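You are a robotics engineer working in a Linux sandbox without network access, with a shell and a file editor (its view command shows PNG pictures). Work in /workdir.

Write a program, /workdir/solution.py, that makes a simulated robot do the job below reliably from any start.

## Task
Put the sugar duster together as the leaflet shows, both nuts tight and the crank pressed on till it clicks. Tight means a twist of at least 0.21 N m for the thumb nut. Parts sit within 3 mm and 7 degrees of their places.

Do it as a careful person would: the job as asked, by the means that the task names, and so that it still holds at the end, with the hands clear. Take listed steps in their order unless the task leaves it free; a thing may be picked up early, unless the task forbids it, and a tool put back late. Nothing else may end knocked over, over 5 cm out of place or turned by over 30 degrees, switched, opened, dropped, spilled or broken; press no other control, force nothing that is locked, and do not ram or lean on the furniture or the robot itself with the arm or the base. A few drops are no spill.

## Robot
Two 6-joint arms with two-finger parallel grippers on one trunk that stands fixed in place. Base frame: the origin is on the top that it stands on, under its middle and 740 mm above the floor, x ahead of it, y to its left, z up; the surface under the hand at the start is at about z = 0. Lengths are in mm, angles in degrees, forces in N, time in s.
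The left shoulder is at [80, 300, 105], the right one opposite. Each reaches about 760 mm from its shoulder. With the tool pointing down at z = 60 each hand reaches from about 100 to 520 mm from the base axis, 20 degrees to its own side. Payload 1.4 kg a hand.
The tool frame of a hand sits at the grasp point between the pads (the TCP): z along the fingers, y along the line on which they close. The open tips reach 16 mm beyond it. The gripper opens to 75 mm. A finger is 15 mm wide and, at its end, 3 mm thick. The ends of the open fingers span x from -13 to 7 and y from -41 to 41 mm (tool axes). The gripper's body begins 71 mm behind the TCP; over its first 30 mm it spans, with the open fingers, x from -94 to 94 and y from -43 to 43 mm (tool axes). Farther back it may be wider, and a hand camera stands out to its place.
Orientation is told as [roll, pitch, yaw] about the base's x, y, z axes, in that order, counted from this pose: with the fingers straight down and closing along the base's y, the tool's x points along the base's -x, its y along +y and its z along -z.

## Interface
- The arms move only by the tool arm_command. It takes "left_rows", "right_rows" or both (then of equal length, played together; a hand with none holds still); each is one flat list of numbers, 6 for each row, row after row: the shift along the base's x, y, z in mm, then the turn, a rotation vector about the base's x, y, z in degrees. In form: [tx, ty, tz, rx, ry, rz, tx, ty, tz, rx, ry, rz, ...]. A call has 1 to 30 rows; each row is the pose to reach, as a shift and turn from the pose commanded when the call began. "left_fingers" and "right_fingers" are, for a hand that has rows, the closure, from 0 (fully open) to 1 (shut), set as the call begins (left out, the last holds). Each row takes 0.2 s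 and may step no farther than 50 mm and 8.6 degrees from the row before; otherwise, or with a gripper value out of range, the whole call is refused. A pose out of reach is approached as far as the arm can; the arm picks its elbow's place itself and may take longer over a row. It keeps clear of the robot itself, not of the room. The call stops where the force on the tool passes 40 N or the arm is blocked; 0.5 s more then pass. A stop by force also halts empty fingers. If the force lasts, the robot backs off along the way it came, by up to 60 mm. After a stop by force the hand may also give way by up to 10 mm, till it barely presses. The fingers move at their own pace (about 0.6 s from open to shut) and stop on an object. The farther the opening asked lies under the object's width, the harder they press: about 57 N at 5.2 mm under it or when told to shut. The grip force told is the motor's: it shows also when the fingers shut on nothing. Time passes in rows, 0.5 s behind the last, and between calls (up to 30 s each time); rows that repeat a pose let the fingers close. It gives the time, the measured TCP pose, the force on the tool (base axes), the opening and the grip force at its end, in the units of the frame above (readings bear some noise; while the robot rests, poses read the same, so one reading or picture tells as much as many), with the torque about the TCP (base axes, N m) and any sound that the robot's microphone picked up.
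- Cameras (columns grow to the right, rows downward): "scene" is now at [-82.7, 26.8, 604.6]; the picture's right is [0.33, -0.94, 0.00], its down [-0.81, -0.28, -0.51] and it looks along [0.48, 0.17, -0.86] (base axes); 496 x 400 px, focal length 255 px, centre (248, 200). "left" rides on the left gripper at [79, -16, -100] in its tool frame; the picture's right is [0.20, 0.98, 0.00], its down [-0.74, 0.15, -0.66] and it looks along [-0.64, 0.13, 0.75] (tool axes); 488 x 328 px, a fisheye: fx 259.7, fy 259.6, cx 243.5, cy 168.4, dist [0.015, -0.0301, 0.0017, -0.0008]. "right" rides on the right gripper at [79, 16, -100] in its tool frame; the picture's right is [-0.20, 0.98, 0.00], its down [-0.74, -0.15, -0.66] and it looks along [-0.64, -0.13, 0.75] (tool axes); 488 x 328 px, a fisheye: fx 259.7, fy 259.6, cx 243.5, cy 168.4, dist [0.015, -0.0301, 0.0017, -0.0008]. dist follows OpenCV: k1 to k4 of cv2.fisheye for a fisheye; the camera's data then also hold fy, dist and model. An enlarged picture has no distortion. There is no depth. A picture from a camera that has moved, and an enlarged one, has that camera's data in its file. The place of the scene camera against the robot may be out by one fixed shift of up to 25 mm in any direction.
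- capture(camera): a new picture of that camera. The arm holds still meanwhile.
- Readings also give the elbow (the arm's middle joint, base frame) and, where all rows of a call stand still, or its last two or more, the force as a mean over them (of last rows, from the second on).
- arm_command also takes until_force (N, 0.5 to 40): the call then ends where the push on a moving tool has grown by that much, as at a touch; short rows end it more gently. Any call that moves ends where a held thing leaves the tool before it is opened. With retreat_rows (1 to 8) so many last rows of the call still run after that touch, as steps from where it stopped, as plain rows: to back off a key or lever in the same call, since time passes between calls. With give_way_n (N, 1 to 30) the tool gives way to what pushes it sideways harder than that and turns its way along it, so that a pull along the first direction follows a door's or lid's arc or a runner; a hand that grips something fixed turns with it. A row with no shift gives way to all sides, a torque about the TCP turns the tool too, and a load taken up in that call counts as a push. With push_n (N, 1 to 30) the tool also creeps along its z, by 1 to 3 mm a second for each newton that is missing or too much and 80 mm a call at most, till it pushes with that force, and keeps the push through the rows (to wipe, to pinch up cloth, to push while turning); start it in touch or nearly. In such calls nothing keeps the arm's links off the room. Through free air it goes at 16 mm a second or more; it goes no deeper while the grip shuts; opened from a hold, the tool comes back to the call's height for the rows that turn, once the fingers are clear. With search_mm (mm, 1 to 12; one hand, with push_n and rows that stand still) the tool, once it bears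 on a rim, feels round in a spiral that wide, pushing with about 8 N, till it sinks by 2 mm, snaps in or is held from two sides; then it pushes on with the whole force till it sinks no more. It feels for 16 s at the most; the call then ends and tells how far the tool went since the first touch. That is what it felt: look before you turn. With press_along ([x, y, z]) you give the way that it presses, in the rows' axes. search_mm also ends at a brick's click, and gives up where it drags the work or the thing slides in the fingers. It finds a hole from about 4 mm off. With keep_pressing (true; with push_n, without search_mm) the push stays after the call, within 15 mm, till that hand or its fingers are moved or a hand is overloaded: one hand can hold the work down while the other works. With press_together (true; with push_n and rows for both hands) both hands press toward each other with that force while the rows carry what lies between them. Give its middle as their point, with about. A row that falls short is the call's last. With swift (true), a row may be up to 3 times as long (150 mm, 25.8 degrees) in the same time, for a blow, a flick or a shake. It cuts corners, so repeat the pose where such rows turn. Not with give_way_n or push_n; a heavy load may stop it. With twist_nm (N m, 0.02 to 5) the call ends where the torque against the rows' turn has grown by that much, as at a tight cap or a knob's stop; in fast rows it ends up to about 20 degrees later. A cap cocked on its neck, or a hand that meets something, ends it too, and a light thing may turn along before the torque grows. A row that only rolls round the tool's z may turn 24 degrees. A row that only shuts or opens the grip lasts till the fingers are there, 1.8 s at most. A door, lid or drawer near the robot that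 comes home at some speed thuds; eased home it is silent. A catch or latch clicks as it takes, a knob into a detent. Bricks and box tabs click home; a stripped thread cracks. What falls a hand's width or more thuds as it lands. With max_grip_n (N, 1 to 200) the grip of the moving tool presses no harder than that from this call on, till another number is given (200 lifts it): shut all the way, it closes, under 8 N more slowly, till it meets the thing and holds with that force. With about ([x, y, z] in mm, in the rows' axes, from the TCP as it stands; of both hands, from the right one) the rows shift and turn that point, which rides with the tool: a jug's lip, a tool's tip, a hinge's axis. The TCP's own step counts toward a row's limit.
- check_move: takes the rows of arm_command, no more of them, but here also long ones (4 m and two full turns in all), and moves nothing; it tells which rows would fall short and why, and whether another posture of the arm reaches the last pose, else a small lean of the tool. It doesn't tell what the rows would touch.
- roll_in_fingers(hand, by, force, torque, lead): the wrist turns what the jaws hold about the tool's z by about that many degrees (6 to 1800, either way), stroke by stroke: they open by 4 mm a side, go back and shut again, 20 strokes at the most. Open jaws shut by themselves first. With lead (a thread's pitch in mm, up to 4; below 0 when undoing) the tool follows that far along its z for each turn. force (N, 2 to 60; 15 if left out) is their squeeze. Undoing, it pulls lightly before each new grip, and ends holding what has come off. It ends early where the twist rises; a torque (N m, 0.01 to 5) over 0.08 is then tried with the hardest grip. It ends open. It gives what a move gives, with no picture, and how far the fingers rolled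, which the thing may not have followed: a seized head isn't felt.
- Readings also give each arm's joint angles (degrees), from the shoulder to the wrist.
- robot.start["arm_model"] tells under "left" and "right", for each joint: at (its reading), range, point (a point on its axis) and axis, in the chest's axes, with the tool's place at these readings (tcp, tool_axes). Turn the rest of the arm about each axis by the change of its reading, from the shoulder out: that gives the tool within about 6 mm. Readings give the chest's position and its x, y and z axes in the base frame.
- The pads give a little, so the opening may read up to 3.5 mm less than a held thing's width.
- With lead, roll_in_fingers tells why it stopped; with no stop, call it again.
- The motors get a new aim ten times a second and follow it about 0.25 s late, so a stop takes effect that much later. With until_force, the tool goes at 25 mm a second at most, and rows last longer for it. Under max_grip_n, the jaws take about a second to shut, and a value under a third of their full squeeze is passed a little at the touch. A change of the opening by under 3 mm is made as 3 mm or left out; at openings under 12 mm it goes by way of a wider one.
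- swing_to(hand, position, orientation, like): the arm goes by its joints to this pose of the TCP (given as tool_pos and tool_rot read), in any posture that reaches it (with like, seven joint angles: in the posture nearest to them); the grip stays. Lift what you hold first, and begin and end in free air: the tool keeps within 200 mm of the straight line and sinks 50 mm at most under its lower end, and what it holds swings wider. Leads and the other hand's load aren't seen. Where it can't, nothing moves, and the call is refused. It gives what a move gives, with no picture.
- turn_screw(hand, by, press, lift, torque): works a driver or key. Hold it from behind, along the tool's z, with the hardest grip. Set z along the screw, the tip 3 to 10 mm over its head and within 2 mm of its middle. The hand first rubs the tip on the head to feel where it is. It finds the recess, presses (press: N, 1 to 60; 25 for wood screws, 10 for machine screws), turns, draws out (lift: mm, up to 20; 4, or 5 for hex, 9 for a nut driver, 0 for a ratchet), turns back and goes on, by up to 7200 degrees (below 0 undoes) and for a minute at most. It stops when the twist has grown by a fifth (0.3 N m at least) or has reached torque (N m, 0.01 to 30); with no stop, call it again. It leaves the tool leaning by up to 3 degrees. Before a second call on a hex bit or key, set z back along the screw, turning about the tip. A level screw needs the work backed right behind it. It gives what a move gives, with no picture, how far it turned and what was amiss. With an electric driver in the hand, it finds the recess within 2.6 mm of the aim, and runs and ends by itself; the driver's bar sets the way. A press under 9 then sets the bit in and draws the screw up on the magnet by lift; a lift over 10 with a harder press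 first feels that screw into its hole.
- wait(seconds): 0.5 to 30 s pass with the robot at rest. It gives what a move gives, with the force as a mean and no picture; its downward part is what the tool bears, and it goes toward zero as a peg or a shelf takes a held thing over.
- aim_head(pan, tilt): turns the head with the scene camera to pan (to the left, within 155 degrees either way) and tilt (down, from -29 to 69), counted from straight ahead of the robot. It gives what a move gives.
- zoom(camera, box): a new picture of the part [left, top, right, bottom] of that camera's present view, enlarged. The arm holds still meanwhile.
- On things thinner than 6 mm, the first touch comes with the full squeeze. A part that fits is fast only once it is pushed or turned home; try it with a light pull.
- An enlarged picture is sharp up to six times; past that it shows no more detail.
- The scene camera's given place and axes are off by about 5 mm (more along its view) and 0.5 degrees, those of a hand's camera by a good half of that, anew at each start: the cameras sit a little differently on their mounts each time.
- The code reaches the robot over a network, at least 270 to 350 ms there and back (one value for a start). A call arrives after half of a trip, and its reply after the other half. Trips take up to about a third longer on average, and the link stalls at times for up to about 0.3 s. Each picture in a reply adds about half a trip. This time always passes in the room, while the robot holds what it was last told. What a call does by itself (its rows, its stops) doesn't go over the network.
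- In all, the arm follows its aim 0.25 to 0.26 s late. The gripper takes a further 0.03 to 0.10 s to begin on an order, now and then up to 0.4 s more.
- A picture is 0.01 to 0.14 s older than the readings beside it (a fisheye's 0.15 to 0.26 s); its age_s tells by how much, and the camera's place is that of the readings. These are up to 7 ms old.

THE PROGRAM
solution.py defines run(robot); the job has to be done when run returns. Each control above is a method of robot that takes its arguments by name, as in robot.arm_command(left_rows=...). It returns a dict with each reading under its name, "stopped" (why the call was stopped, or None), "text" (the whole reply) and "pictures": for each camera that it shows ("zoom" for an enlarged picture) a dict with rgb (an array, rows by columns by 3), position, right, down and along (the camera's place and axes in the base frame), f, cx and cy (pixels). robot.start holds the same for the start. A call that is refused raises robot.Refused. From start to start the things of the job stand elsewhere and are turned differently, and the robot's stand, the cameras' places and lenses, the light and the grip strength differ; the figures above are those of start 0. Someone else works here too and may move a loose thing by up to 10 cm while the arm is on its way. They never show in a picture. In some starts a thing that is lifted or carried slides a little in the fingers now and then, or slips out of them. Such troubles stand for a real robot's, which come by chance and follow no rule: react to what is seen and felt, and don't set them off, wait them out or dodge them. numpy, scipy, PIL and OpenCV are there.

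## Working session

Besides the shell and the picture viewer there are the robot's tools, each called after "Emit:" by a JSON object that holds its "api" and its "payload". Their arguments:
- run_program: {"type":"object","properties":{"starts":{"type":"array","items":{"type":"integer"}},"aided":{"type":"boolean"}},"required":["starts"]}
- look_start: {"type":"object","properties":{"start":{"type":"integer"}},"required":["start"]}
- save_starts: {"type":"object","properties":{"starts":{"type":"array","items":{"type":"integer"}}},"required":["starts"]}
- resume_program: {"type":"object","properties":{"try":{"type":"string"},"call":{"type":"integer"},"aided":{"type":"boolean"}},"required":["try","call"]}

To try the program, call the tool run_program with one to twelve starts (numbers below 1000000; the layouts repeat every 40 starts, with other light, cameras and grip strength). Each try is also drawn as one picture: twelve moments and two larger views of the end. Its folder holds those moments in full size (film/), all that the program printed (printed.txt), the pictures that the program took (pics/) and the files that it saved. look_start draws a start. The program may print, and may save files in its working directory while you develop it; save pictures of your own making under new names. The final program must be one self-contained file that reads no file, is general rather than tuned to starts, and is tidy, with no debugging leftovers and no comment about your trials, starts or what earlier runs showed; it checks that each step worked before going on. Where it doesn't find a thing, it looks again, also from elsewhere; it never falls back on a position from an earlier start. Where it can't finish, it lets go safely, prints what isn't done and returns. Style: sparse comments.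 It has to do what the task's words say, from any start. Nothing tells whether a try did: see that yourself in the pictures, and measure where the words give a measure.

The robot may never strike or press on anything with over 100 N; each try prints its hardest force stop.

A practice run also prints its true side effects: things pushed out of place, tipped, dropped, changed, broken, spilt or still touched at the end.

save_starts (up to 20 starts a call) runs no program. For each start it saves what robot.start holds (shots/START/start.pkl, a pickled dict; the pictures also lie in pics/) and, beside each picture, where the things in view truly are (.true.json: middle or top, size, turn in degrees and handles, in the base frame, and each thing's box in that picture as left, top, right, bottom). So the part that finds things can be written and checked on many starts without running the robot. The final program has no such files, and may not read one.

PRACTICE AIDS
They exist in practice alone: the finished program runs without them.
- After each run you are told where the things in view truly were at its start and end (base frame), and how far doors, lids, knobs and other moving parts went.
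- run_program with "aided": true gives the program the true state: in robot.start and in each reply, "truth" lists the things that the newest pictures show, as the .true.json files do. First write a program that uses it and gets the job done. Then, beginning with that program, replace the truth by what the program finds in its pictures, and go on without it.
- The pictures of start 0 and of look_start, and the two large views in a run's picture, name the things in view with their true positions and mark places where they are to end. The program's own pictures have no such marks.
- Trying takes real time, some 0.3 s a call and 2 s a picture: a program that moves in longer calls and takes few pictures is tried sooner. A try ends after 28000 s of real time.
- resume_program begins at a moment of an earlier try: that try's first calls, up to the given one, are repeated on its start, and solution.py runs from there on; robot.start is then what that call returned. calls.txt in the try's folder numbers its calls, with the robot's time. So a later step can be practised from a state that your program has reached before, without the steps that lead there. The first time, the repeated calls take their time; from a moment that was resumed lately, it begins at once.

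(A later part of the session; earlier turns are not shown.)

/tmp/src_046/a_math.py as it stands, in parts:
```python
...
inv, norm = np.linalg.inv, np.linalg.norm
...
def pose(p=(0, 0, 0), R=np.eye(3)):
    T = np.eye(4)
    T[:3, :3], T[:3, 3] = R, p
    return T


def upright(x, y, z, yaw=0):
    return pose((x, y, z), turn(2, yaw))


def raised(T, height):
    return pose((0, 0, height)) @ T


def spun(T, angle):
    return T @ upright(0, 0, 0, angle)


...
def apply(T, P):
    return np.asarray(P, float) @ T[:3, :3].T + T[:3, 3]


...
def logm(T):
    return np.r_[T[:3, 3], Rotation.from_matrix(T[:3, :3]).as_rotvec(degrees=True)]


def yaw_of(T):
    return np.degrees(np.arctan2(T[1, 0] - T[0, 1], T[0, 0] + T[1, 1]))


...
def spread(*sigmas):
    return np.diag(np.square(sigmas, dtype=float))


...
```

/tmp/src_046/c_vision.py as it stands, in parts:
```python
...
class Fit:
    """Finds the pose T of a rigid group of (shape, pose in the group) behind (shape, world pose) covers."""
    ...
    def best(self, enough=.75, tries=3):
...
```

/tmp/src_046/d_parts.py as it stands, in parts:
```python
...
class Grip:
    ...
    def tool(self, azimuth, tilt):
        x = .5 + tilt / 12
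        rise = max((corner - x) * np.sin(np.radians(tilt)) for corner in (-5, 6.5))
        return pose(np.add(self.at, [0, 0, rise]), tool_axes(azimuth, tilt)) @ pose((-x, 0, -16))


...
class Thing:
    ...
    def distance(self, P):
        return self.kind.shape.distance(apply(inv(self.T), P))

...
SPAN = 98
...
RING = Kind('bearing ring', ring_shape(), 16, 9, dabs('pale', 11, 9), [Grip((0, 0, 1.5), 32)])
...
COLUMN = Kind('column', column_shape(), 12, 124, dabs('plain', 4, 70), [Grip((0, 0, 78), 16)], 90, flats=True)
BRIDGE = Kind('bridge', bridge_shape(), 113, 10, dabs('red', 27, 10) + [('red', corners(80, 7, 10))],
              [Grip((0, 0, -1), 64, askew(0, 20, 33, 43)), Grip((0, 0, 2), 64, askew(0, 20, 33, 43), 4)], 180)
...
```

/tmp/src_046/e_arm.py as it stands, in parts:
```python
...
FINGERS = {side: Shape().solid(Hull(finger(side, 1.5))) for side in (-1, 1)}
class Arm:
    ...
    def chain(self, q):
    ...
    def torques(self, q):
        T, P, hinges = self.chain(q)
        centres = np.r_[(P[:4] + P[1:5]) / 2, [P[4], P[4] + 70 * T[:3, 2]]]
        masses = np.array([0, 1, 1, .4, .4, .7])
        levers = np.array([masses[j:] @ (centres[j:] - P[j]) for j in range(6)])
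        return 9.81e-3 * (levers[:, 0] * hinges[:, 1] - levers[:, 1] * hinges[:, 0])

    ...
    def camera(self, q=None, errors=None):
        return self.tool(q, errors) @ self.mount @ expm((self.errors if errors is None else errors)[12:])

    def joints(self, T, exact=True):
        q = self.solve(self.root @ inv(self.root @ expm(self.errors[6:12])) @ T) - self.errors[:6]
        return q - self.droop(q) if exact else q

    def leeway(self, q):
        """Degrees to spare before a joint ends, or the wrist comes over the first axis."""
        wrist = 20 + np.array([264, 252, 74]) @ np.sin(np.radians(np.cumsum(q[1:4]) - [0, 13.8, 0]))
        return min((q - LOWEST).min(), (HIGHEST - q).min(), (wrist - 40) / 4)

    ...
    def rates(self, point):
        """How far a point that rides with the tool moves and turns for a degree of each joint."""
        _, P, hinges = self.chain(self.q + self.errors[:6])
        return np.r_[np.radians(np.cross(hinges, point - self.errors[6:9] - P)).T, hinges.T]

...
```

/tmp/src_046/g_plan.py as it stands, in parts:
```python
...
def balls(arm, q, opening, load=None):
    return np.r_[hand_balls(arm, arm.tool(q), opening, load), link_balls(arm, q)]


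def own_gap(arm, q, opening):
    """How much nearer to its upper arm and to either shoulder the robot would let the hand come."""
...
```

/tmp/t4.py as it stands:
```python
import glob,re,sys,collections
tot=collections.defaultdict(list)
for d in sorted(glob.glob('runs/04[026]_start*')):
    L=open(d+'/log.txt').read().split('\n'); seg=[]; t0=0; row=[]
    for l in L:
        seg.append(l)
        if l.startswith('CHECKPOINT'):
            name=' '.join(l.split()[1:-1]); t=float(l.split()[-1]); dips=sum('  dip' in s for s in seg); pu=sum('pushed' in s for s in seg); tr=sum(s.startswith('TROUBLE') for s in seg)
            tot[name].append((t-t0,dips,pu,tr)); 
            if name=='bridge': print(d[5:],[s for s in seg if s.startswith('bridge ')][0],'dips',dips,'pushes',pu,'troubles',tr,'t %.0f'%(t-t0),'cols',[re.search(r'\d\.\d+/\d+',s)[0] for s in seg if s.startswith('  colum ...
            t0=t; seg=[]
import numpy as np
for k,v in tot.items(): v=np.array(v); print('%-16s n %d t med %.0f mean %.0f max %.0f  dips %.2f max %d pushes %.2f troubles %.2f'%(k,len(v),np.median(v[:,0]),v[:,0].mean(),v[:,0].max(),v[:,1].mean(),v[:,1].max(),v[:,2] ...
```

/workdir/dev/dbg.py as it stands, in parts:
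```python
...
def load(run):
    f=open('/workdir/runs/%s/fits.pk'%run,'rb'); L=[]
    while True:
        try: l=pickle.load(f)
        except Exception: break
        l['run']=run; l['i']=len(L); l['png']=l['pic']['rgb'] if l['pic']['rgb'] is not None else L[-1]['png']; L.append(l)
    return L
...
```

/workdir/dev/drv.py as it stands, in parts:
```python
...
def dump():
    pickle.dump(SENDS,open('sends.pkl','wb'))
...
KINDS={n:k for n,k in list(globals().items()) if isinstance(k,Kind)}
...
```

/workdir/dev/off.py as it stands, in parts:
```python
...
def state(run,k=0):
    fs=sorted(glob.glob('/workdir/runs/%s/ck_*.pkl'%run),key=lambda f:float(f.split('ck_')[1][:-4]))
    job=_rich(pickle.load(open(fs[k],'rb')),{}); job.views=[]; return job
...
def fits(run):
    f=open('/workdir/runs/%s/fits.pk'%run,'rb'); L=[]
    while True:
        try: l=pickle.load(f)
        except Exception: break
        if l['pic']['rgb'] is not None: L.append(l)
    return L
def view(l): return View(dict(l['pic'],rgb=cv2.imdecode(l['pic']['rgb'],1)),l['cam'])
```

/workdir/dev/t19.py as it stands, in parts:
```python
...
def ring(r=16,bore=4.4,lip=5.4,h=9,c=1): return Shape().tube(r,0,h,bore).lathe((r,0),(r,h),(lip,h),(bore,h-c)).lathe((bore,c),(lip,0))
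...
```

```bash
cd /workdir; for s in 26 21; do echo == $s; grep -v "nudge\|  column\|  base\|assembly" runs/046_start$s/log.txt | sed -n '/^bridge/,/DONE bridge/p' | cut -c1-100 | sed -n '6,62p'; done; grep -n "def bridge_shape" -A12 src/d_parts.py; grep -n "def column_shape" -A6 src/d_parts.py; sed -n 1,36p src/d_parts.py
```

```text
== 26
  load 0.72/262 [ 0.2  -0.21 -0.09  0.03 -0.05  0.29]
  load 0.74/263 [ 0.07 -0.01  0.01  0.01 -0.1   0.27]
  over gate [ 0.34  0.37  0.96 -0.12 -0.   -0.  ] 3
  dip [-1.68 -1.38  1.41 -0.3   0.09  0.14] [-2. -3. -1.]
  sink to 15.5 at 17.97 [ -0.04  -3.01 -17.97  -0.79   0.49  -0.21] [5.3 5.7 2.9]
  pushed (1.2, 1.4) [ -0.13  -2.05 -16.23  -0.6   -0.25   0.34] [-1.7 -1.1  1.2]
  sink to 15.5 at 17.58 [ -0.81  -2.61 -17.58  -0.8    0.49  -0.23] [2.7 4.3 1.5]
  pushed (1.8, 2) [  0.01  -2.49 -14.63  -0.88  -0.4    0.52] [-3.5 -5.6  0.2]
  sink to 15.5 at 16.61 [ -0.41  -2.36 -16.61  -0.72   0.2   -0.1 ] [4.  5.9 2. ]
  pushed (2.8, 2.6) [ 1.74 -0.42 -9.54  0.1  -0.94  0.47] [-2.7 -1.7  1.2]
  sink to 15.5 at 12.12 [  0.83  -0.73 -12.12   0.23  -0.14  -0.23] [4.  5.4 1.3]
  sink to 2.5 at 10.98 [  0.72  -0.42 -10.98  -0.4    0.48  -0.26] [5.3 5.8 4.4]
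  pushed (1.2, 1.4) [ 0.46  0.3  -9.29 -0.23  0.05  0.16] [-3.1 -4.   0.5]
  sink to 2.5 at 9.47 [-0.13 -1.6  -9.47 -0.49  0.55 -0.14] [0.9 0.7 9.1]
  pushed (1.8, 2) [ 0.32 -0.31 -9.17 -0.44  0.04  0.19] [-1.4 -0.5  3.6]
  sink to 2.5 at 9.30 [-0.6  -1.64 -9.3  -0.6   0.5   0.06] [-0.3  2.6  9. ]
  pushed (2.8, 2.6) [ 0.02 -0.11 -8.67 -0.46  0.02  0.43] [-1.5 -1.7  4.2]
  sink to 2.5 at 9.45 [-0.4  -1.27 -9.45 -0.45  0.51  0.1 ] [ 0.2 -0.9  6.2]
  load 0.60/257 [-0.42  0.46 -0.32 -1.24 -2.9  -1.46]
  over gate [-0.21 -0.06 -1.75 -1.19  0.93  0.03] 3
  dip [-0.72  0.1   0.32 -1.15  1.07 -0.09] [-3.2 -3.8 -0.4]
  sink to 15.5 at 18.32 [ -2.47  -1.96 -18.32  -0.92   0.57   0.18] [-6.6 -5.8 -2.8]
  pushed (1.2, 1.4) [ -1.62  -3.34 -18.01  -0.84   0.31  -0.03] [-2.3 -2.   2.4]
  sink to 15.5 at 18.33 [ -3.73  -2.74 -18.33  -0.93   0.6    0.35] [2.3 5.2 7.5]
  pushed (1.8, 2) [ -2.18  -3.75 -17.82  -0.88   0.44   0.02] [-1.5 -1.5  2.4]
  sink to 15.5 at 19.14 [ -3.26  -2.06 -19.14  -0.99   0.54   0.34] [4.2 7.4 2.5]
  pushed (2.8, 2.6) [ -3.29  -3.33 -17.62  -0.7    0.41   0.16] [-1.1 -1.8  3.2]
  sink to 15.5 at 19.16 [ -1.63   0.75 -19.16  -0.89   0.37   0.67] [4.7 7.6 2.4]
  load 0.72/265 [ 0.33 -0.68  0.15 -0.08  1.72  1.35]
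  over gate [-0.5  -0.13  0.37 -0.42  0.07  0.13] 3
  dip [-1.06  0.19 -0.27 -0.41  0.35  0.26] [-3.5 -4.9 -0.8]
  sink to 15.5 at 18.03 [ -0.12  -2.19 -18.03  -0.69   0.44  -0.01] [0.7 0.1 5.1]
  pushed (1.2, 1.4) [ -1.38  -1.94 -17.95  -0.55   0.49  -0.06] [-1.6 -2.7  2.2]
  sink to 15.5 at 17.87 [ -0.37  -3.18 -17.87  -0.74   0.36  -0.19] [-0.3 -1.1  4.1]
  pushed (1.8, 2) [ -1.93  -2.65 -17.74  -0.73   0.35  -0.  ] [-1.8 -3.3  0.7]
  sink to 15.5 at 18.18 [ -2.62  -4.36 -18.18  -0.94   0.81   0.01] [0.1 0.5 3.6]
  pushed (2.8, 2.6) [ -2.92  -3.16 -17.46  -0.9    0.45   0.24] [-0.6  0.1  4.6]
  sink to 15.5 at 18.07 [ -3.55  -4.5  -18.07  -0.89   1.12  -0.05] [1.6 1.6 4.7]
  load 0.74/266 [ 0.36 -0.44 -0.02  0.8   1.52  1.06]
  over gate [ 0.04  0.55  0.42 -0.49 -0.33 -0.04] 2
  dip [-0.66 -0.31  2.44 -0.53 -0.38 -0.06] [-1.  -1.2  1.5]
  sink to 15.5 at 15.34 [ -1.23  -4.8  -15.34  -1.38   0.12  -0.05] [1.4 0.7 4. ]
  sink to 2.5 at 14.37 [ -1.91  -5.66 -14.37  -1.55   0.45   0.01] [2.  2.3 7.2]
  pushed (1.2, 1.4) [ -1.22  -3.81 -12.83  -1.39  -0.18   0.37] [-1.5 -3.4  0.5]
  sink to 2.5 at 12.33 [ -2.06  -5.2  -12.33  -1.66   0.54   0.29] [-0.4 -0.3  4.7]
  pushed (1.2, 1.4) [ -0.65  -2.82 -10.36  -1.15  -0.13   0.24] [-4.  -5.9 -1.3]
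  sink to 2.5 at 9.93 [-2.22 -5.15 -9.93 -1.54  0.63  0.24] [1.1 2.3 7.6]
  pushed (1.8, 2) [-0.92 -1.76 -8.81 -1.   -0.09  0.59] [-3.2 -3.9  0.9]
  sink to 2.5 at 9.20 [-1.75 -3.94 -9.2  -1.27  0.73  0.24] [1.  1.5 7.6]
  pushed (1.2, 1.4) [-1.72 -2.66 -8.95 -1.14  0.42  0.27] [-2.2 -1.9  2.5]
  sink to 2.5 at 9.35 [-1.53 -4.03 -9.35 -1.37  0.85  0.12] [-0.5 -0.2  5.8]
  pushed (1.8, 2) [-0.67 -1.7  -8.62 -0.8   0.21  0.48] [-0.6 -0.9  2.8]
  sink to 2.5 at 9.08 [-1.99 -3.46 -9.08 -1.04  0.81  0.27] [-0.2  2.4  8.5]
  pushed (2.8, 2.6) [-0.95 -1.21 -8.6  -0.67  0.16  0.63] [-1.7 -2.5  3.8]
  sink to 2.5 at 9.09 [-0.92 -4.22 -9.09 -1.1   0.7   0.27] [0.8 1.9 8.4]
  load 0.60/265 [-0.13  0.32 -0.34 -1.05 -2.37 -0.72]
  over gate [ 0.47  0.07  0.19 -0.03  0.12 -0.07] 2
== 21
  load 0.73/246 [ 0.33  0.18 -0.04  0.   -0.16 -0.32]
  load 0.77/246 [ 0.29  0.14 -0.07  0.11 -0.05 -0.08]
  over gate [-0.53 -0.38 -0.54 -0.39  0.02 -0.02] 2
  dip [-2.08 -2.02  0.66 -0.6   0.31 -0.11] [-6.  -4.1 -2. ]
  sink to 15.5 at 17.78 [ -4.42  -2.16 -17.78  -0.91   0.55   0.26] [-0.8  0.   3.4]
  pushed (1.2, 1.4) [ -3.4   -2.07 -17.27  -0.58   0.64  -0.15] [-2.3 -1.9  1.5]
  sink to 15.5 at 17.34 [ -2.48  -3.15 -17.34  -0.64   0.65  -0.25] [-0.1 -0.3  2.7]
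  pushed (1.8, 2) [ -3.09  -2.42 -16.48  -0.36   0.75  -0.25] [-1.8 -1.1  2.7]
  sink to 15.5 at 18.22 [ -0.24  -1.59 -18.22  -0.65   0.56   0.1 ] [5.7 4.8 1.9]
  pushed (2.8, 2.6) [ -3.6   -1.32 -15.5   -0.1    0.77   0.03] [-1.5 -0.6  4. ]
  sink to 15.5 at 17.15 [ -1.45  -2.75 -17.15  -0.55   0.58   0.01] [5.  4.2 3.2]
  load 0.76/249 [ 0.03 -0.04 -0.03  0.63 -1.1   0.08]
  over gate [-0.07  0.31  0.66  0.08 -1.04  0.09] 2
  dip [-2.42 -0.66 -1.24 -0.36 -0.59  0.2 ] [-4.8 -3.5  0. ]
  sink to 15.5 at 19.00 [ -2.18  -2.7  -19.    -0.69   0.68  -0.18] [5.5 4.7 2.7]
  pushed (1.2, 1.4) [ -3.92  -0.98 -17.47  -0.26   0.82  -0.1 ] [-1.7 -2.   1.2]
  sink to 15.5 at 18.33 [ -2.15  -2.61 -18.33  -0.91   0.85   0.02] [6.1 5.1 3.1]
  pushed (1.8, 2) [ -4.57  -1.92 -16.67  -0.28   0.82   0.08] [-1.9 -1.4  2.8]
  sink to 15.5 at 17.90 [ -2.79  -3.63 -17.9   -0.84   0.91   0.01] [4.7 4.8 2. ]
  pushed (2.8, 2.6) [ -3.62  -1.02 -15.43   0.1    0.68   0.1 ] [-3.5 -1.4  0.4]
  sink to 15.5 at 16.87 [ -0.57  -2.49 -16.87  -0.53   0.56   0.11] [5.9 5.4 2.3]
  pushed (1.2, 1.4) [ -2.94  -1.37 -15.02  -0.14   0.75  -0.1 ] [-4.7 -4.3  0. ]
  sink to 15.5 at 16.39 [ -0.65  -2.94 -16.39  -0.53   0.54   0.08] [7.1 4.7 2. ]
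  pushed (1.8, 2) [ -3.99  -1.75 -14.14  -0.15   0.89  -0.03] [1.  1.1 3.1]
  sink to 15.5 at 15.91 [ -0.17  -1.38 -15.91  -0.39   0.58  -0.  ] [6.4 4.7 2. ]
  pushed (2.8, 2.6) [ -3.42  -0.85 -12.07   0.1    0.76   0.12] [-2.7 -1.8  1.7]
  sink to 15.5 at 13.87 [ -0.69  -1.71 -13.87  -0.3    0.43  -0.09] [3.4 3.6 0.1]
  sink to 2.5 at 11.89 [ -1.42  -3.73 -11.89  -1.26   1.22  -0.05] [4.6 4.8 3.4]
  pushed (1.2, 1.4) [ -3.98  -1.61 -11.34  -0.25   1.05  -0.12] [-4.2 -4.  -0.1]
  sink to 2.5 at 12.24 [ -2.19  -3.82 -12.24  -0.93   1.12   0.05] [4.9 5.  3.3]
  pushed (1.8, 2) [ -3.79  -1.55 -10.6   -0.29   0.82   0.03] [-3.4 -2.9 -0.2]
  sink to 2.5 at 11.16 [ -2.02  -3.44 -11.16  -1.07   1.19  -0.15] [4.2 3.8 1.9]
  pushed (2.8, 2.6) [-0.64 -1.19 -9.28 -0.29  0.29  0.11] [-2.7 -2.5  3.8]
  sink to 2.5 at 10.84 [  2.08  -2.24 -10.84  -1.33   0.37  -0.07] [4.  2.  2.2]
  pushed (1.2, 1.4) [-0.67 -0.13 -9.31 -0.43  0.26  0.09] [-6.1 -4.6 -1. ]
  sink to 2.5 at 9.47 [ 0.54 -2.92 -9.47 -0.87  0.26 -0.04] [2.2 1.3 8.3]
  pushed (1.8, 2) [-0.64 -0.98 -9.23 -0.47  0.34  0.1 ] [-2.9 -4.   0.5]
  sink to 2.5 at 9.49 [ 0.52 -3.71 -9.49 -0.99  0.35 -0.11] [ 0.8 -0.5  6.2]
  pushed (2.8, 2.6) [-1.23 -0.81 -8.8  -0.31  0.3   0.2 ] [-3.  -3.6  3.1]
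  sink to 2.5 at 9.70 [ 0.14 -4.45 -9.7  -1.21  0.31 -0.29] [2.4 1.6 9.4]
  load 0.43/253 [ 0.03  0.03  0.36  0.12 -3.47  1.41]
  load 0.81/254 [ 1.88  1.62 -0.5   5.15 -5.09 -0.89]
  over gate [-0.06 -0.21 -1.46 -0.48 -0.55 -0.07] 6
  dip [-1.15 -1.26  0.32 -0.63 -0.27 -0.05] [-2.1 -0.4  1.6]
  sink to 15.5 at 18.30 [  1.02  -0.2  -18.3   -0.88   0.66  -0.42] [7.1 5.3 4.6]
  pushed (1.2, 1.4) [ -2.02  -0.75 -17.25  -0.45   0.38   0.2 ] [-5.9 -6.1 -2.4]
  sink to 15.5 at 18.46 [ -0.2   -0.52 -18.46  -0.64   0.69   0.05] [6.6 6.2 5.3]
  pushed (1.8, 2) [  1.73   1.31 -11.89   0.57  -1.17   0.34] [-3.6 -3.7 -0.5]
  sink to 15.5 at 14.77 [  1.11   0.08 -14.77   0.04  -0.05  -0.08] [6.3 5.3 3.9]
  sink to 2.5 at 16.01 [  0.9   -0.74 -16.01  -0.59   0.58  -0.16] [5.3 5.7 5.9]
  pushed (1.2, 1.4) [  2.57   0.59 -12.37   0.2   -0.69   0.21] [-0.5 -2.   1.4]
  sink to 2.5 at 14.82 [  2.08  -1.04 -14.82  -0.84   0.25   0.17] [5.5 4.7 5.9]
  pushed (1.8, 2) [  1.75   0.5  -10.01   0.27  -0.92   0.35] [-3.3 -3.   0.7]
  sink to 2.5 at 12.84 [  2.08  -0.67 -12.84  -0.82   0.3    0.11] [6.4 5.  5.6]
  pushed (2.8, 2.6) [-1.42  0.71 -8.13  0.18 -0.07  0.18] [-2.1 -1.   2.8]
  sink to 2.5 at 11.30 [ -0.84  -0.98 -11.3   -1.14   1.22  -0.04] [5.4 4.7 6.3]
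  pushed (1.2, 1.4) [-0.49 -0.29 -8.54  0.02  0.22  0.01] [-3.  -2.9  0.1]
90:def bridge_shape(r=31.9, bore=22.2, half=13, length=112, hole=3.9):
91-    shape = Shape().tube(r, 0, 10, bore).lathe((r, 0), (r, 10), (bore, 10), (bore, 0))
92-    for s in (-1, 1):
93-        shape.solid(block((length - 26) / 2, half, 0, 10, (s * (length + 26) / 2, 0))).lathe((hole, 10), at=(s * SPAN, 0))
94-        for z in (0, 10):
95-            edge = np.array([(s * x, y, z) for x, y in ((30, -half), (length, -half), (length, half), (30, half))])
96-            shape.lines += zip(edge, edge[1:])
97-    return shape
98-
99-
100-def nut_shape():
101-    return Shape().tube(7.7, 0, 4).tube(14.2, 4, 14, 3.35).lathe((7.7, 0), (7.7, 4), (14.2, 4), (14.2, 14), (3.35, 14))
102-
86:def column_shape():
87-    return Shape().box(8, 8, 2, 105).loop(corners(8, 8, 2)).tube(2.9, 105, 123).lathe((2.9, 105), (2.9, 123), (2, 124))
88-
89-
90-def bridge_shape(r=31.9, bore=22.2, half=13, length=112, hole=3.9):
91-    shape = Shape().tube(r, 0, 10, bore).lathe((r, 0), (r, 10), (bore, 10), (bore, 0))
92-    for s in (-1, 1):
# ---------------------------------------------------------------- the kit

@dataclass
class Grip:
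    """The fingers close on this width round a point of the part, their lowest corner at its height."""
    at: tuple
    width: float
    azimuths: tuple = (0,)
    price: float = 0

    def tool(self, azimuth, tilt):
        x = .5 + tilt / 12
        rise = max((corner - x) * np.sin(np.radians(tilt)) for corner in (-5, 6.5))
        return pose(np.add(self.at, [0, 0, rise]), tool_axes(azimuth, tilt)) @ pose((-x, 0, -16))


@dataclass(eq=False)
class Kind:
    """A sort of part. Its frame is under the middle of its foot; a symmetry of 0 means round."""
    name: str
    shape: Shape
    radius: float
    height: float
    paint: list
    grips: list = field(default_factory=list)
    symmetry: float = 0
    squeeze: float = 200
    flats: bool = False  # the jaws set it square
    squash: float = 0  # the share of its width that it gives in the grip
    swivel: float = 0  # how far it may have turned unseen

    def yaw_doubt(self, doubt):
        return max(doubt, self.swivel) if self.symmetry else .01


@dataclass(eq=False)
```

```bash
cd /workdir; cat > /tmp/t5.py <<'E'
exec(open('/workdir/dev/off.py').read())
from multiprocessing import Pool
SH={n:k.shape for n,k in KINDS.items()}; SH.update({'F%d'%k:s for k,s in FINGERS.items()})
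def one(run):
    f=open('/workdir/runs/%s/fits.pk'%run,'rb'); groups=[]
    while True:
        try: l=pickle.load(f)
        except Exception: break
        if l['tag']=='bridge':
            if l['pic']['rgb'] is not None: groups.append([])
            if groups: groups[-1].append(l)
    out=[run]; asm=None; n=0
    for g in groups:
        for l in g:
            if len(l['group'])>3: asm=[(SH[k] if k else None,S) for k,S in l['group']]; base=l['T']
            if len(l['group'])==1 and l['group'][0][0]=='BASE' and asm and l['share']>.55: base=l['T']
        cols=[l for l in g if l['group'][0][0]=='COLUMN']; loads=[l for l in g if l['group'][0][0]=='BRIDGE']
        if not(cols and loads and asm) or n>5: continue
        n+=1; v=view(g[0]); load=loads[-1]['T']
        covers=[(SH[k],S) for k,S in cols[0]['covers'] if k in('F1','F-1')]+[(BRIDGE.shape,load)]
        m=Fit(v,asm,base,spread(1.5,1.5,1.2,.3,.3,.5),covers).best()
        nominal=[m.T@pose((x,0,14)) for x in(-SPAN,SPAN)]; nominal.sort(key=lambda T:norm((T-v.T)[:3,3]))
        row='  t%.0f grp %.2f/%d '%(g[0]['t'],m.share,m.count)
        for T in nominal:
            old=[l for l in cols if norm((l['T']-T)[:3,3])<20][-1]['T']; T0=spun(T,yaw_of(inv(T)@old))
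            k=Fit(v,[(COLUMN.shape,pose())],T0,spread(.25,.25,.1,.4,.4,1),covers+[(s,m.T@S) for s,S in asm if s is not COLUMN.shape]).best()
            top=lambda X:apply(inv(m.T)@X,[0,0,124])[:2]-apply(inv(m.T)@T,[0,0,124])[:2]
            row+=' | old %s new %s %.2f'%(top(old),top(k.T),k.share)
        out.append(row)
    return '\n'.join(out)
print('\n'.join(Pool(2).map(one,['046_start%d'%s for s in (22,26,21,25,31,20,23,30,29,27)],1)))
E
time python3 /tmp/t5.py
```

```text
046_start22
  t491 grp 0.79/1138  | old [-0.03 -0.81] new [ 0.13 -0.32] 0.78 | old [ 0.07 -0.26] new [-0.08 -0.13] 0.79
  t494 grp 0.78/1154  | old [0.33 0.89] new [ 0.12 -0.28] 0.76 | old [ 0.23 -0.25] new [-0.06 -0.09] 0.75
046_start26
  t475 grp 0.79/1134  | old [-0.01  0.08] new [-0.03  0.  ] 0.72 | old [-0.45  0.39] new [0.06 0.11] 0.80
  t478 grp 0.76/1136  | old [-0.06 -0.26] new [-0.05 -0.01] 0.69 | old [0.   0.18] new [0.05 0.09] 0.77
  t523 grp 0.77/1122  | old [0.15 0.85] new [-0.04  0.22] 0.71 | old [-0.41  0.73] new [0.04 0.04] 0.75
  t551 grp 0.76/1127  | old [-0.12 -0.8 ] new [-0.09 -0.04] 0.67 | old [-0.22  0.33] new [0.05 0.11] 0.71
  t578 grp 0.79/1119  | old [ 0.03 -0.01] new [-0.08 -0.05] 0.71 | old [-0.39  0.72] new [0.04 0.06] 0.72
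  t622 grp 0.81/1122  | old [0.01 0.65] new [-0.11  0.05] 0.70 | old [0.38 0.26] new [0.   0.04] 0.72
046_start21
  t510 grp 0.64/1073  | old [-0.14 -0.1 ] new [-0.23 -0.33] 0.79 | old [-0.49 -0.23] new [ 0.   -0.07] 0.77
  t513 grp 0.68/1054  | old [-0.13  1.14] new [-0.18  0.19] 0.79 | old [-0.26 -0.1 ] new [ 0.02 -0.05] 0.79
  t538 grp 0.67/1045  | old [-0.19 -0.51] new [-0.24 -0.16] 0.68 | old [-0.14 -0.22] new [ 0.   -0.06] 0.86
046_start25
  t509 grp 0.78/1085  | old [-0.1  -0.08] new [-0.14  0.01] 0.82 | old [0.82 0.69] new [-0.09  0.18] 0.77
  t512 grp 0.79/1072  | old [-0.17 -0.44] new [-0.16  0.04] 0.78 | old [1.89 0.06] new [-0.09  0.22] 0.72
046_start31
  t577 grp 0.64/1044  | old [-0.14 -0.59] new [-0.16 -0.18] 0.72 | old [-0.13 -0.78] new [ 0.11 -0.28] 0.81
  t580 grp 0.63/1072  | old [-0.16 -0.31] new [-0.19  0.1 ] 0.78 | old [-0.04 -0.34] new [ 0.05 -0.11] 0.82
046_start20
  t472 grp 0.72/1114  | old [-0.15 -0.14] new [-0.2  -0.21] 0.85 | old [-0.22  0.08] new [-0.04 -0.08] 0.78
  t476 grp 0.71/1101  | old [-0.19  0.41] new [-0.19 -0.21] 0.79 | old [-0.1   0.51] new [-0.04 -0.09] 0.73
046_start23
  t454 grp 0.74/1135  | old [-0.16 -1.22] new [-0.4  -0.13] 0.66 | old [ 0.36 -0.18] new [ 0.14 -0.32] 0.64
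  t457 grp 0.74/1136  | old [-0.14 -1.6 ] new [-0.46 -0.11] 0.67 | old [ 0.05 -0.31] new [ 0.08 -0.24] 0.69
046_start30
  t470 grp 0.76/1109  | old [ 0.02 -0.36] new [ 0.1  -0.16] 0.80 | old [-0.23  0.06] new [-0.01 -0.06] 0.84
  t473 grp 0.75/1123  | old [-0.06 -1.43] new [ 0.06 -0.17] 0.79 | old [ 0.04 -0.13] new [ 0.01 -0.04] 0.72
046_start29
  t528 grp 0.79/1127  | old [ 0.25 -0.04] new [ 0.22 -0.28] 0.76 | old [ 0.18 -0.05] new [-0.05 -0.06] 0.70
  t532 grp 0.80/1138  | old [ 0.19 -0.54] new [ 0.22 -0.29] 0.74 | old [ 0.25 -0.16] new [-0.04 -0.08] 0.66
046_start27
  t472 grp 0.77/1111  | old [-0.37  0.18] new [-0.48 -0.17] 0.75 | old [-0.05  0.25] new [-0.11  0.19] 0.60
  t475 grp 0.78/1114  | old [-0.42 -0.41] new [-0.43 -0.14] 0.76 | old [0.83 0.22] new [-0.12  0.21] 0.51
real	0m5.710s
user	0m10.312s
sys	0m0.388s
```

```bash
cd /workdir; python3 - <<'E'
s=open('/tmp/t5.py').read()
s=s.replace("row='  t%.0f grp %.2f/%d '%(g[0]['t'],m.share,m.count)","row='  t%.0f grp %.2f/%d %s'%(g[0]['t'],m.share,m.count,logm(inv(base)@m.T))")
s=s.replace("row+=' | old %s new %s %.2f'%(top(old),top(k.T),k.share)","row+=' | old %s new %s'%(apply(inv(base)@old,[0,0,124]),apply(inv(base)@k.T,[0,0,124]))")
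s=s.replace("(22,26,21,25,31,20,23,30,29,27)","(22,26,21,25)")
s=s.replace("        out.append(row)","        out.append(row+'\\n        load %s cam %s'%(logm(inv(base)@load),apply(inv(base),v.T[:3,3])))")
open('/tmp/t6.py','w').write(s)
E
python3 /tmp/t6.py
```

```text
046_start22
  t491 grp 0.79/1138 [0.07 0.26 0.31 0.03 0.09 0.05] | old [-97.74  -0.71 138.18] new [-97.58  -0.23 138.47] | old [ 98.37  -0.   138.  ] new [ 98.22   0.13 138.15]
        load [  0.67   4.01 147.6    0.33   0.72   0.88] cam [-80.01 104.23 194.22]
  t494 grp 0.78/1154 [-0.78 -2.12  1.52  0.03 -0.02 -0.15] | old [-98.49  -1.04 138.2 ] new [-98.7   -2.21 139.5 ] | old [ 97.41  -2.71 138.17] new [ 97.12  -2.54 139.54]
        load [ -0.97  -0.67 149.24   0.    -0.09   0.18] cam [-80.82 100.94 194.5 ]
046_start26
  t475 grp 0.79/1134 [ 0.29 -0.31  0.16  0.01 -0.01  0.07] | old [-97.73  -0.39 138.13] new [-97.76  -0.46 138.15] | old [ 97.83   0.16 138.03] new [ 98.33  -0.12 138.18]
        load [  0.14   1.96 145.67   0.66   0.86   0.49] cam [-86.78  98.96 190.79]
  t478 grp 0.76/1136 [ 0.02  0.12  0.86  0.04 -0.03  0.08] | old [-98.11  -0.38 138.24] new [-98.1   -0.13 138.81] | old [ 97.95   0.33 138.05] new [ 98.     0.24 138.91]
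        load [  0.48   1.76 146.7    0.59   0.29   0.39] cam [-86.25  99.41 190.97]
  t523 grp 0.77/1122 [-0.14 -1.7   0.3   0.1  -0.13 -0.06] | old [-98.29  -0.99 138.35] new [-98.48  -1.62 138.08] | old [ 97.15  -1.31 138.08] new [ 97.59  -2.   138.52]
        load [ -0.5   -0.4  147.91  -0.96  -2.95  -1.38] cam [-86.53  97.5  191.45]
  t551 grp 0.76/1127 [ 1.08  1.12  0.06  0.07 -0.03  0.28] | old [-97.12  -0.32 138.22] new [-97.09   0.43 138.  ] | old [ 98.77   1.76 138.11] new [ 99.04   1.55 138.11]
        load [  0.09  -0.64 148.75   0.08   2.03   1.47] cam [-86.14  94.76 198.92]
  t578 grp 0.79/1119 [ 0.72 -0.45  1.54  0.03 -0.14  0.05] | old [-97.58  -0.61 138.3 ] new [-97.7   -0.65 139.31] | old [ 98.     0.3  138.11] new [ 98.42  -0.36 139.77]
        load [  1.65   1.61 150.3    1.14   1.55   1.74] cam [-85.31  98.42 197.94]
  t622 grp 0.81/1122 [-0.77 -1.38  0.32  0.06 -0.17 -0.05] | old [-99.15  -0.79 138.39] new [-99.27  -1.38 138.03] | old [ 97.22  -1.33 138.15] new [ 96.84  -1.55 138.6 ]
        load [ -1.24  -0.04 148.57  -1.1   -2.1   -0.39] cam [-86.69  99.5  192.56]
046_start21
  t510 grp 0.64/1073 [ 0.56  0.13  0.61  0.03 -0.09 -0.  ] | old [-97.8   -0.04 137.99] new [-97.89  -0.27 138.44] | old [ 97.85  -0.19 138.01] new [ 98.34  -0.03 138.77]
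        load [ -4.08  -0.42 148.69  -0.76   0.8   -0.07] cam [-106.02  -81.34  196.26]
  t513 grp 0.68/1054 [ 0.71 -1.43  0.59  0.13  0.13 -0.08] | old [-97.12  -0.47 138.01] new [-97.17  -1.42 138.81] | old [ 98.75  -1.98 138.07] new [ 99.04  -1.93 138.38]
        load [ -1.17  -2.38 147.67  -0.08   0.57  -0.3 ] cam [-103.77  -83.61  194.19]
  t538 grp 0.67/1045 [-0.05  0.94  1.04 -0.05 -0.12  0.15] | old [-98.52   0.3  138.13] new [-98.57   0.65 138.84] | old [ 97.54   1.09 138.1 ] new [ 97.67   1.26 139.24]
        load [  1.19   0.16 149.83   0.71  -1.19  -0.18] cam [-101.89  -81.25  194.96]
046_start25
  t509 grp 0.78/1085 [-0.26 -0.13  0.07  0.04 -0.13  0.1 ] | old [ 97.33  -0.14 138.15] new [ 97.29  -0.05 138.3 ] | old [-97.75   0.29 138.02] new [-98.66  -0.21 137.85]
        load [   1.54   -0.79  146.49    0.71    1.35 -179.5 ] cam [108.03  83.39 189.82]
  t512 grp 0.79/1072 [-1.63  0.47  0.56 -0.04 -0.12 -0.19] | old [ 95.92  -0.19 138.25] new [ 95.93   0.28 138.76] | old [-98.01   0.97 138.02] new [-100.      1.13  138.36]
        load [  0.36   1.25 149.92  -0.09   0.55 179.75] cam [108.27  84.9  190.89]
```

```bash
cd /workdir; cat > /tmp/t7.py <<'E'
exec(open('/workdir/dev/off.py').read())
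for run,t0,t1 in (('046_start22',480,500),('046_start26',470,625),('046_start21',505,540)):
    job=state(run,0); S=pickle.load(open('/workdir/runs/%s/sends.pkl'%run,'rb')); arm=job.arms[1]
    calls=[l.split() for l in open('/workdir/runs/%s/calls.txt'%run) if 'zoom' in l and l[0].isdigit()]
    fs=sorted(glob.glob('/workdir/runs/%s/pics/*_zoom.json'%run),key=lambda f:int(f.split('/')[-1].split('_')[0])); print(run,len(calls),len(fs))
    for c,f in zip(calls,fs):
        t=float(c[1])
        if t0<t<t1:
            d=json.load(open(f)); k=[i for i,s in enumerate(S) if s['t']<=t and s['hand']=='right'][-1]; s=S[k]
            C=arm.chain(s['q'])[0]@arm.mount
            print(t,f.split('/')[-1],np.array(d['position'])-C[:3,3],'q',s['q'],'moved',s['q']-s['q0'],'F',s['F'])
E
python3 /tmp/t7.py
```

```text
046_start22 79 79
484.6 263_zoom.json [-0.66 -1.21 -0.52] q [ 19.33  19.16 102.44  20.37  71.99 -21.  ] moved [-0.2  -2.25 -4.36  7.37 -0.14 -0.09] F [-0.7  2.  -3.7]
491.2 265_zoom.json [-0.31 -0.98 -0.35] q [ 64.98  47.51  31.8   61.6  102.4   18.99] moved [ 45.64  28.34 -70.64  41.24  30.42  39.99] F [-0.8 -2.4  0.4]
492.0 266_zoom.json [-0.31 -0.98 -0.45] q [ 64.98  47.51  31.8   61.6  102.4   18.99] moved [ 45.64  28.34 -70.64  41.24  30.42  39.99] F [-0.8 -2.4  0.4]
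494.3 269_zoom.json [-0.53 -1.22 -0.25] q [ 64.51  46.22  34.09  59.97 102.6   19.31] moved [-0.47 -1.28  2.28 -1.64  0.2   0.32] F [3.8 7.7 2.4]
046_start26 219 219
475.8 264_zoom.json [-0.05 -1.11 -0.55] q [54.55 23.4  72.68 44.49 97.91 10.5 ] moved [ 47.93   6.74 -32.61  18.38  29.62  42.8 ] F [0.  0.1 0.7]
476.6 265_zoom.json [-0.05 -1.11 -0.55] q [54.55 23.4  72.68 44.49 97.91 10.5 ] moved [ 47.93   6.74 -32.61  18.38  29.62  42.8 ] F [0.  0.1 0.7]
478.8 267_zoom.json [ 0.21 -0.71 -0.31] q [54.54 23.06 73.12 43.98 97.99 10.9 ] moved [-0.01 -0.34  0.43 -0.51  0.08  0.41] F [3.5 6.1 0.4]
523.7 290_zoom.json [-0.54 -1.29 -0.64] q [54.29 22.87 73.26 43.58 98.1  10.89] moved [-0.14  0.13 -1.05  0.79 -0.19  0.29] F [-4.7 -5.9 -5.1]
551.5 305_zoom.json [ 0.18 -1.52 -0.55] q [54.43 26.59 66.27 50.07 97.89  9.3 ] moved [ 0.02  0.27 -0.84  0.87 -0.2  -0.  ] F [-3.1 -7.8 -5.8]
578.4 320_zoom.json [ 0.03 -1.31 -0.57] q [54.41 24.82 69.09 47.58 97.3  10.7 ] moved [-0.07  0.02 -1.2   1.38  0.19  0.3 ] F [ 1.2  0.6 -3.4]
622.1 341_zoom.json [ 0.18 -0.93 -1.14] q [54.37 22.61 73.38 43.87 98.4  11.6 ] moved [-0.06  0.39 -1.83  1.28 -0.29 -0.7 ] F [-4.8 -6.5 -4.7]
046_start21 213 213
509.8 285_zoom.json [-0.67  0.2  -0.23] q [ 45.62  18.69  77.97  48.88  77.49 -17.29] moved [ 24.7   -9.03 -10.01  -0.19 -47.   -77.29] F [0.2 0.  0.9]
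510.9 286_zoom.json [-0.67  0.2  -0.23] q [ 45.62  18.69  77.97  48.88  77.49 -17.29] moved [ 24.7   -9.03 -10.01  -0.19 -47.   -77.29] F [0.2 0.  0.9]
513.1 288_zoom.json [-0.6   0.14 -0.54] q [ 45.03  18.57  78.58  48.    76.89 -17.4 ] moved [-0.59 -0.12  0.61 -0.88 -0.6  -0.11] F [3.4 3.8 0.9]
537.8 302_zoom.json [-0.87 -0.01 -0.53] q [ 45.27  18.71  78.18  47.57  77.12 -17.3 ] moved [ 0.27  0.35 -1.51  1.35 -0.07 -0.31] F [-4.9 -5.  -4.9]
```

```bash
cd /workdir; cat > /tmp/t8.py <<'E'
exec(open('/workdir/dev/off.py').read())
from multiprocessing import Pool
def one(run):
    job=state(run,0); S=pickle.load(open('/workdir/runs/%s/sends.pkl'%run,'rb')); arms={a.hand:a for a in job.arms}
    f=open('/workdir/runs/%s/fits.pk'%run,'rb'); L=[]; vid=0
    while True:
        try: l=pickle.load(f)
        except Exception: break
        vid+=l['pic']['rgb'] is not None; l['vid']=vid; l['pic']=None; L.append(l)
    ts=np.array([s['t'] for s in S]); obs=[]
    for l in L:
        if l['share']<.65 or l['count']<60 or len(l['group'])>1 or l['group'][0][0] in('HOPPER_TRAY','PAN_TRAY','BRIDGE'): continue
        k=np.searchsorted(ts,l['t']+.01)-1
        if k<0: continue
        s=S[k]; arm=arms[s['hand']]
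        if norm((arm.camera(s['q'])-l['cam'])[:3,3])>1: continue
        near=norm((arm.tool(s['q'])-l['T'])[:2,3])
        if l['group'][0][0]==l['tag'].upper(): pass
        obs.append(dict(k=k,hand=s['hand'],name=l['group'][0][0],T=l['T'],t=l['t'],vid=l['vid'],opening=s['opening'],tag=l['tag'],rel=inv(arm.tool(s['q']))@l['T']))
    out=[]
    for i,b in enumerate(obs):
        for a in obs[max(0,i-8):i][::-1]:
            if a['name']==b['name'] and a['hand']==b['hand'] and a['k']<b['k'] and norm((a['T']-b['T'])[:3,3])<6:
                qa,qb=S[a['k']]['q'],S[b['k']]['q']; kind=KINDS[b['name']]
                if b['t']-a['t']<8 and abs(qa-qb).max()<9 and abs(a['opening']-b['opening'])<1 and kind.name!=b['tag'] or (b['t']-a['t']<8 and abs(qa-qb).max()<9 and b['opening']>kind.grips[0].width+4 and a['opening']>kind.grips[0].width+4 if kind.grips else 0):
                    arm=arms[b['hand']]; arm.q=qb; top=[0,0,kind.height*.8]; P=apply(b['T'],top)
                    hist=[s['q'] for s in S[:b['k']+1] if s['hand']==b['hand']]; na=sum(s['hand']==b['hand'] for s in S[:a['k']+1])
                    out.append(dict(d=P-apply(a['T'],top),J=arm.rates(P)[:3],hist=np.array(hist[-14:]),back=len(hist)-na,name=b['name'],run=run,t=b['t'],tq=arm.torques(qb),dF=S[b['k']]['F']-S[a['k']]['F']))
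                break
    return out
D=sum(Pool(2).map(one,['046_start%d'%s for s in range(20,32) if s!=28]+['042_start%d'%s for s in (42,43,47,48,53,57)],1),[])
pickle.dump(D,open('/tmp/pairs.pkl','wb')); print(len(D))
E
time python3 /tmp/t8.py; cat > /tmp/t9.py <<'E'
import pickle,numpy as np
np.set_printoptions(precision=3,suppress=True,linewidth=170)
D=pickle.load(open('/tmp/pairs.pkl','rb'))
def states(h,b):
    x=h[0].copy(); o=[]
    for q in h: x=np.clip(x,q-b/2,q+b/2); o.append((x-q)/b)
    return np.array(o)
for b in (.05,.1,.2,.3,.45):
    A=[];y=[]
    for d in D:
        s=states(d['hist'],b); ds=s[-1]-s[-1-d['back']]
        A.append(-d['J']*ds); y.append(d['d'])
    A=np.vstack(A); y=np.concatenate(y); x=np.linalg.lstsq(A,y,rcond=None)[0]
    print(b,x,'rms',y.reshape(-1,3).std(0),(y-A@x).reshape(-1,3).std(0))
import collections
for run in sorted({d['run'] for d in D}):
    A=[];y=[]
    for d in D:
        if d['run']==run: s=states(d['hist'],.2); A.append(-d['J']*(s[-1]-s[-1-d['back']])); y.append(d['d'])
    A=np.vstack(A); y=np.concatenate(y); x=np.linalg.lstsq(A.T@A+np.eye(6)*3,A.T@y,rcond=None)[0]; print(run,len(y)//3,x,y.reshape(-1,3).std(0),(y-A@x).reshape(-1,3).std(0))
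E
python3 /tmp/t9.py
```

```text
439
0.05 [ 0.205  0.073 -0.017 -0.01   0.114  0.068] rms [0.789 0.994 0.496] [0.569 0.578 0.399]
0.1 [ 0.211  0.075 -0.017 -0.011  0.114  0.061] rms [0.789 0.994 0.496] [0.567 0.563 0.398]
0.2 [ 0.216  0.077 -0.017 -0.011  0.127  0.069] rms [0.789 0.994 0.496] [0.566 0.549 0.396]
0.3 [ 0.219  0.079 -0.017 -0.011  0.128  0.065] rms [0.789 0.994 0.496] [0.573 0.559 0.394]
0.45 [ 0.228  0.081 -0.018 -0.012  0.138  0.05 ] rms [0.789 0.994 0.496] [0.599 0.603 0.392]
042_start42 26 [ 0.107  0.067 -0.019 -0.005  0.157  0.188] [0.697 0.726 0.364] [0.656 0.606 0.337]
042_start43 25 [ 0.226  0.041 -0.075 -0.04   0.114  0.027] [0.843 1.005 0.475] [0.577 0.476 0.421]
042_start47 24 [ 0.173  0.149 -0.026 -0.018  0.16   0.154] [0.768 0.88  0.608] [0.543 0.466 0.36 ]
042_start48 28 [ 0.19   0.109 -0.007 -0.008  0.101  0.021] [0.809 0.968 0.601] [0.389 0.545 0.475]
042_start53 26 [ 0.271  0.069  0.021 -0.006  0.106 -0.038] [0.849 0.988 0.386] [0.513 0.447 0.324]
042_start57 22 [ 0.278  0.081 -0.014 -0.038  0.089  0.219] [0.881 0.901 0.385] [0.329 0.326 0.286]
046_start20 29 [ 0.21   0.1   -0.044  0.01   0.036 -0.031] [0.691 0.903 0.499] [0.501 0.5   0.288]
046_start21 27 [ 0.195  0.045 -0.03  -0.013  0.19   0.084] [1.025 0.982 0.43 ] [0.707 0.47  0.347]
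046_start22 8 [0.191 0.075 0.003 0.027 0.206 0.036] [0.693 0.971 0.357] [0.364 0.461 0.229]
046_start23 22 [ 0.197  0.091  0.01  -0.003  0.045  0.033] [0.453 0.852 0.438] [0.37  0.663 0.334]
046_start24 29 [ 0.267  0.031  0.001 -0.013  0.159  0.002] [0.807 1.181 0.365] [0.475 0.378 0.339]
046_start25 28 [ 0.192  0.027 -0.063 -0.047  0.044  0.103] [0.598 1.127 0.577] [0.55  0.676 0.473]
046_start26 36 [ 0.3    0.065 -0.047 -0.008  0.172  0.185] [0.794 1.32  0.588] [0.408 0.553 0.416]
046_start27 23 [ 0.299  0.11   0.016 -0.016  0.081  0.03 ] [0.857 1.105 0.43 ] [0.299 0.281 0.251]
046_start29 26 [ 0.115  0.087  0.03  -0.003  0.058 -0.098] [0.652 0.58  0.392] [0.582 0.483 0.347]
046_start30 28 [ 0.179  0.108 -0.036 -0.027  0.103  0.062] [0.746 0.744 0.56 ] [0.558 0.497 0.38 ]
046_start31 32 [0.22  0.101 0.002 0.022 0.123 0.165] [0.771 0.967 0.44 ] [0.717 0.316 0.304]
real	0m2.020s
user	0m2.939s
sys	0m0.402s
```

```bash
cd /workdir; cat > /tmp/t10.py <<'E'
exec(open('/workdir/dev/off.py').read())
job=state('046_start28',1); ring=[t for t in job.loose if t.kind is RING][0]; arm=job.arms[0]; sh=job.trunk[1]
for tilt in (-50,-45,-38,-31,-24,-16):
    G=RING.grips[0].tool(0,tilt); rows=[]
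    for a in range(-90,91,15):
        T=spun(upright(*ring.T[:3,3]),a)@G; qs=[arm.joints(raised(T,h)) for h in (0,17,34)]
        B=np.vstack([balls(arm,q,41) for q in qs]); d=sh.distance(B[:,:3])-B[:,3]; i=d.argmin()
        rows.append((round(min(arm.leeway(q) for q in qs),1),round(min(own_gap(arm,q,41) for q in qs),1),round(d[i],1),round((B[:,2]-B[:,3]).min(),1),a,(B[i]-[*sh.T[:3,3],0]).round(),qs[0].round()))
    for r in sorted(rows,key=lambda r:-min(r[0]-3,r[1]-7,r[2]-.8))[:2]: print(tilt,'leeway/own/shoulder/table',*r)
E
python3 /tmp/t10.py; python3 - <<'E'
import cv2,glob,numpy as np,os
os.chdir('/workdir')
fs=sorted(glob.glob('runs/046_start28/pics/*_zoom.png')); print(len(fs))
ims=[]
for f in [fs[i] for i in (5,6,8,9,10,11,12,13,14,15,16,17)]:
    im=cv2.resize(cv2.imread(f),(400,300)); cv2.putText(im,f.split('/')[-1][:3],(5,20),0,.7,(0,255,255),2); ims.append(im)
cv2.imwrite('m1.png',np.vstack([np.hstack(ims[i:i+4]) for i in range(0,len(ims),4)]))
E
ls runs/046_start28/film | head -20
```

```text
-50 leeway/own/shoulder/table 9.3 14.3 4.6 -18.8 15 [56.  3. 11.  0.] [ -7.  27. 131.  71.  83.   8.]
-50 leeway/own/shoulder/table 8.7 9.4 10.4 -18.8 0 [62.  3. 11.  0.] [  4.  28. 130.  72.  86.   5.]
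-45 leeway/own/shoulder/table 10.8 13.1 4.2 -8.4 15 [56.  3. 11.  0.] [ -6.  22. 133.  69.  83.   9.]
-45 leeway/own/shoulder/table 10.2 7.1 10.0 -8.4 0 [62.  3. 11.  0.] [  4.  23. 132.  70.  86.   6.]
-38 leeway/own/shoulder/table 12.7 9.9 3.9 1.5 15 [56.  3. 10.  0.] [ -6.  14. 137.  66.  84.  10.]
-38 leeway/own/shoulder/table 13.4 11.1 -1.1 1.5 30 [51. -1. 10.  0.] [-16.  12. 139.  66.  81.  14.]
-31 leeway/own/shoulder/table 14.4 5.8 0.0 1.5 15 [ 62. -37. 157.  23.] [ -5.   6. 140.  64.  84.  11.]
-31 leeway/own/shoulder/table 14.8 8.8 -1.3 1.5 30 [51. -1.  9.  0.] [-15.   4. 142.  64.  82.  16.]
-24 leeway/own/shoulder/table 16.1 4.6 -3.1 1.5 30 [ 52. -47. 154.  23.] [-13.  -4. 145.  62.  83.  18.]
-24 leeway/own/shoulder/table 15.9 2.6 -11.6 1.5 15 [ 45. -42. 154.  23.] [ -4.  -3. 143.  62.  85.  13.]
-16 leeway/own/shoulder/table 17.2 -2.1 -7.1 1.5 30 [ 35. -57. 148.  23.] [-11. -15. 148.  61.  84.  21.]
-16 leeway/own/shoulder/table 16.7 -12.5 -4.7 1.5 45 [47.  0. 22.  0.] [-20. -17. 150.  61.  83.  28.]
26
00_0s.png
01_13s.png
02_27s.png
03_70s.png
04_84s.png
05_96s.png
06_101s.png
07_117s.png
08_138s.png
09_158s.png
10_181s.png
11_194s.png
```

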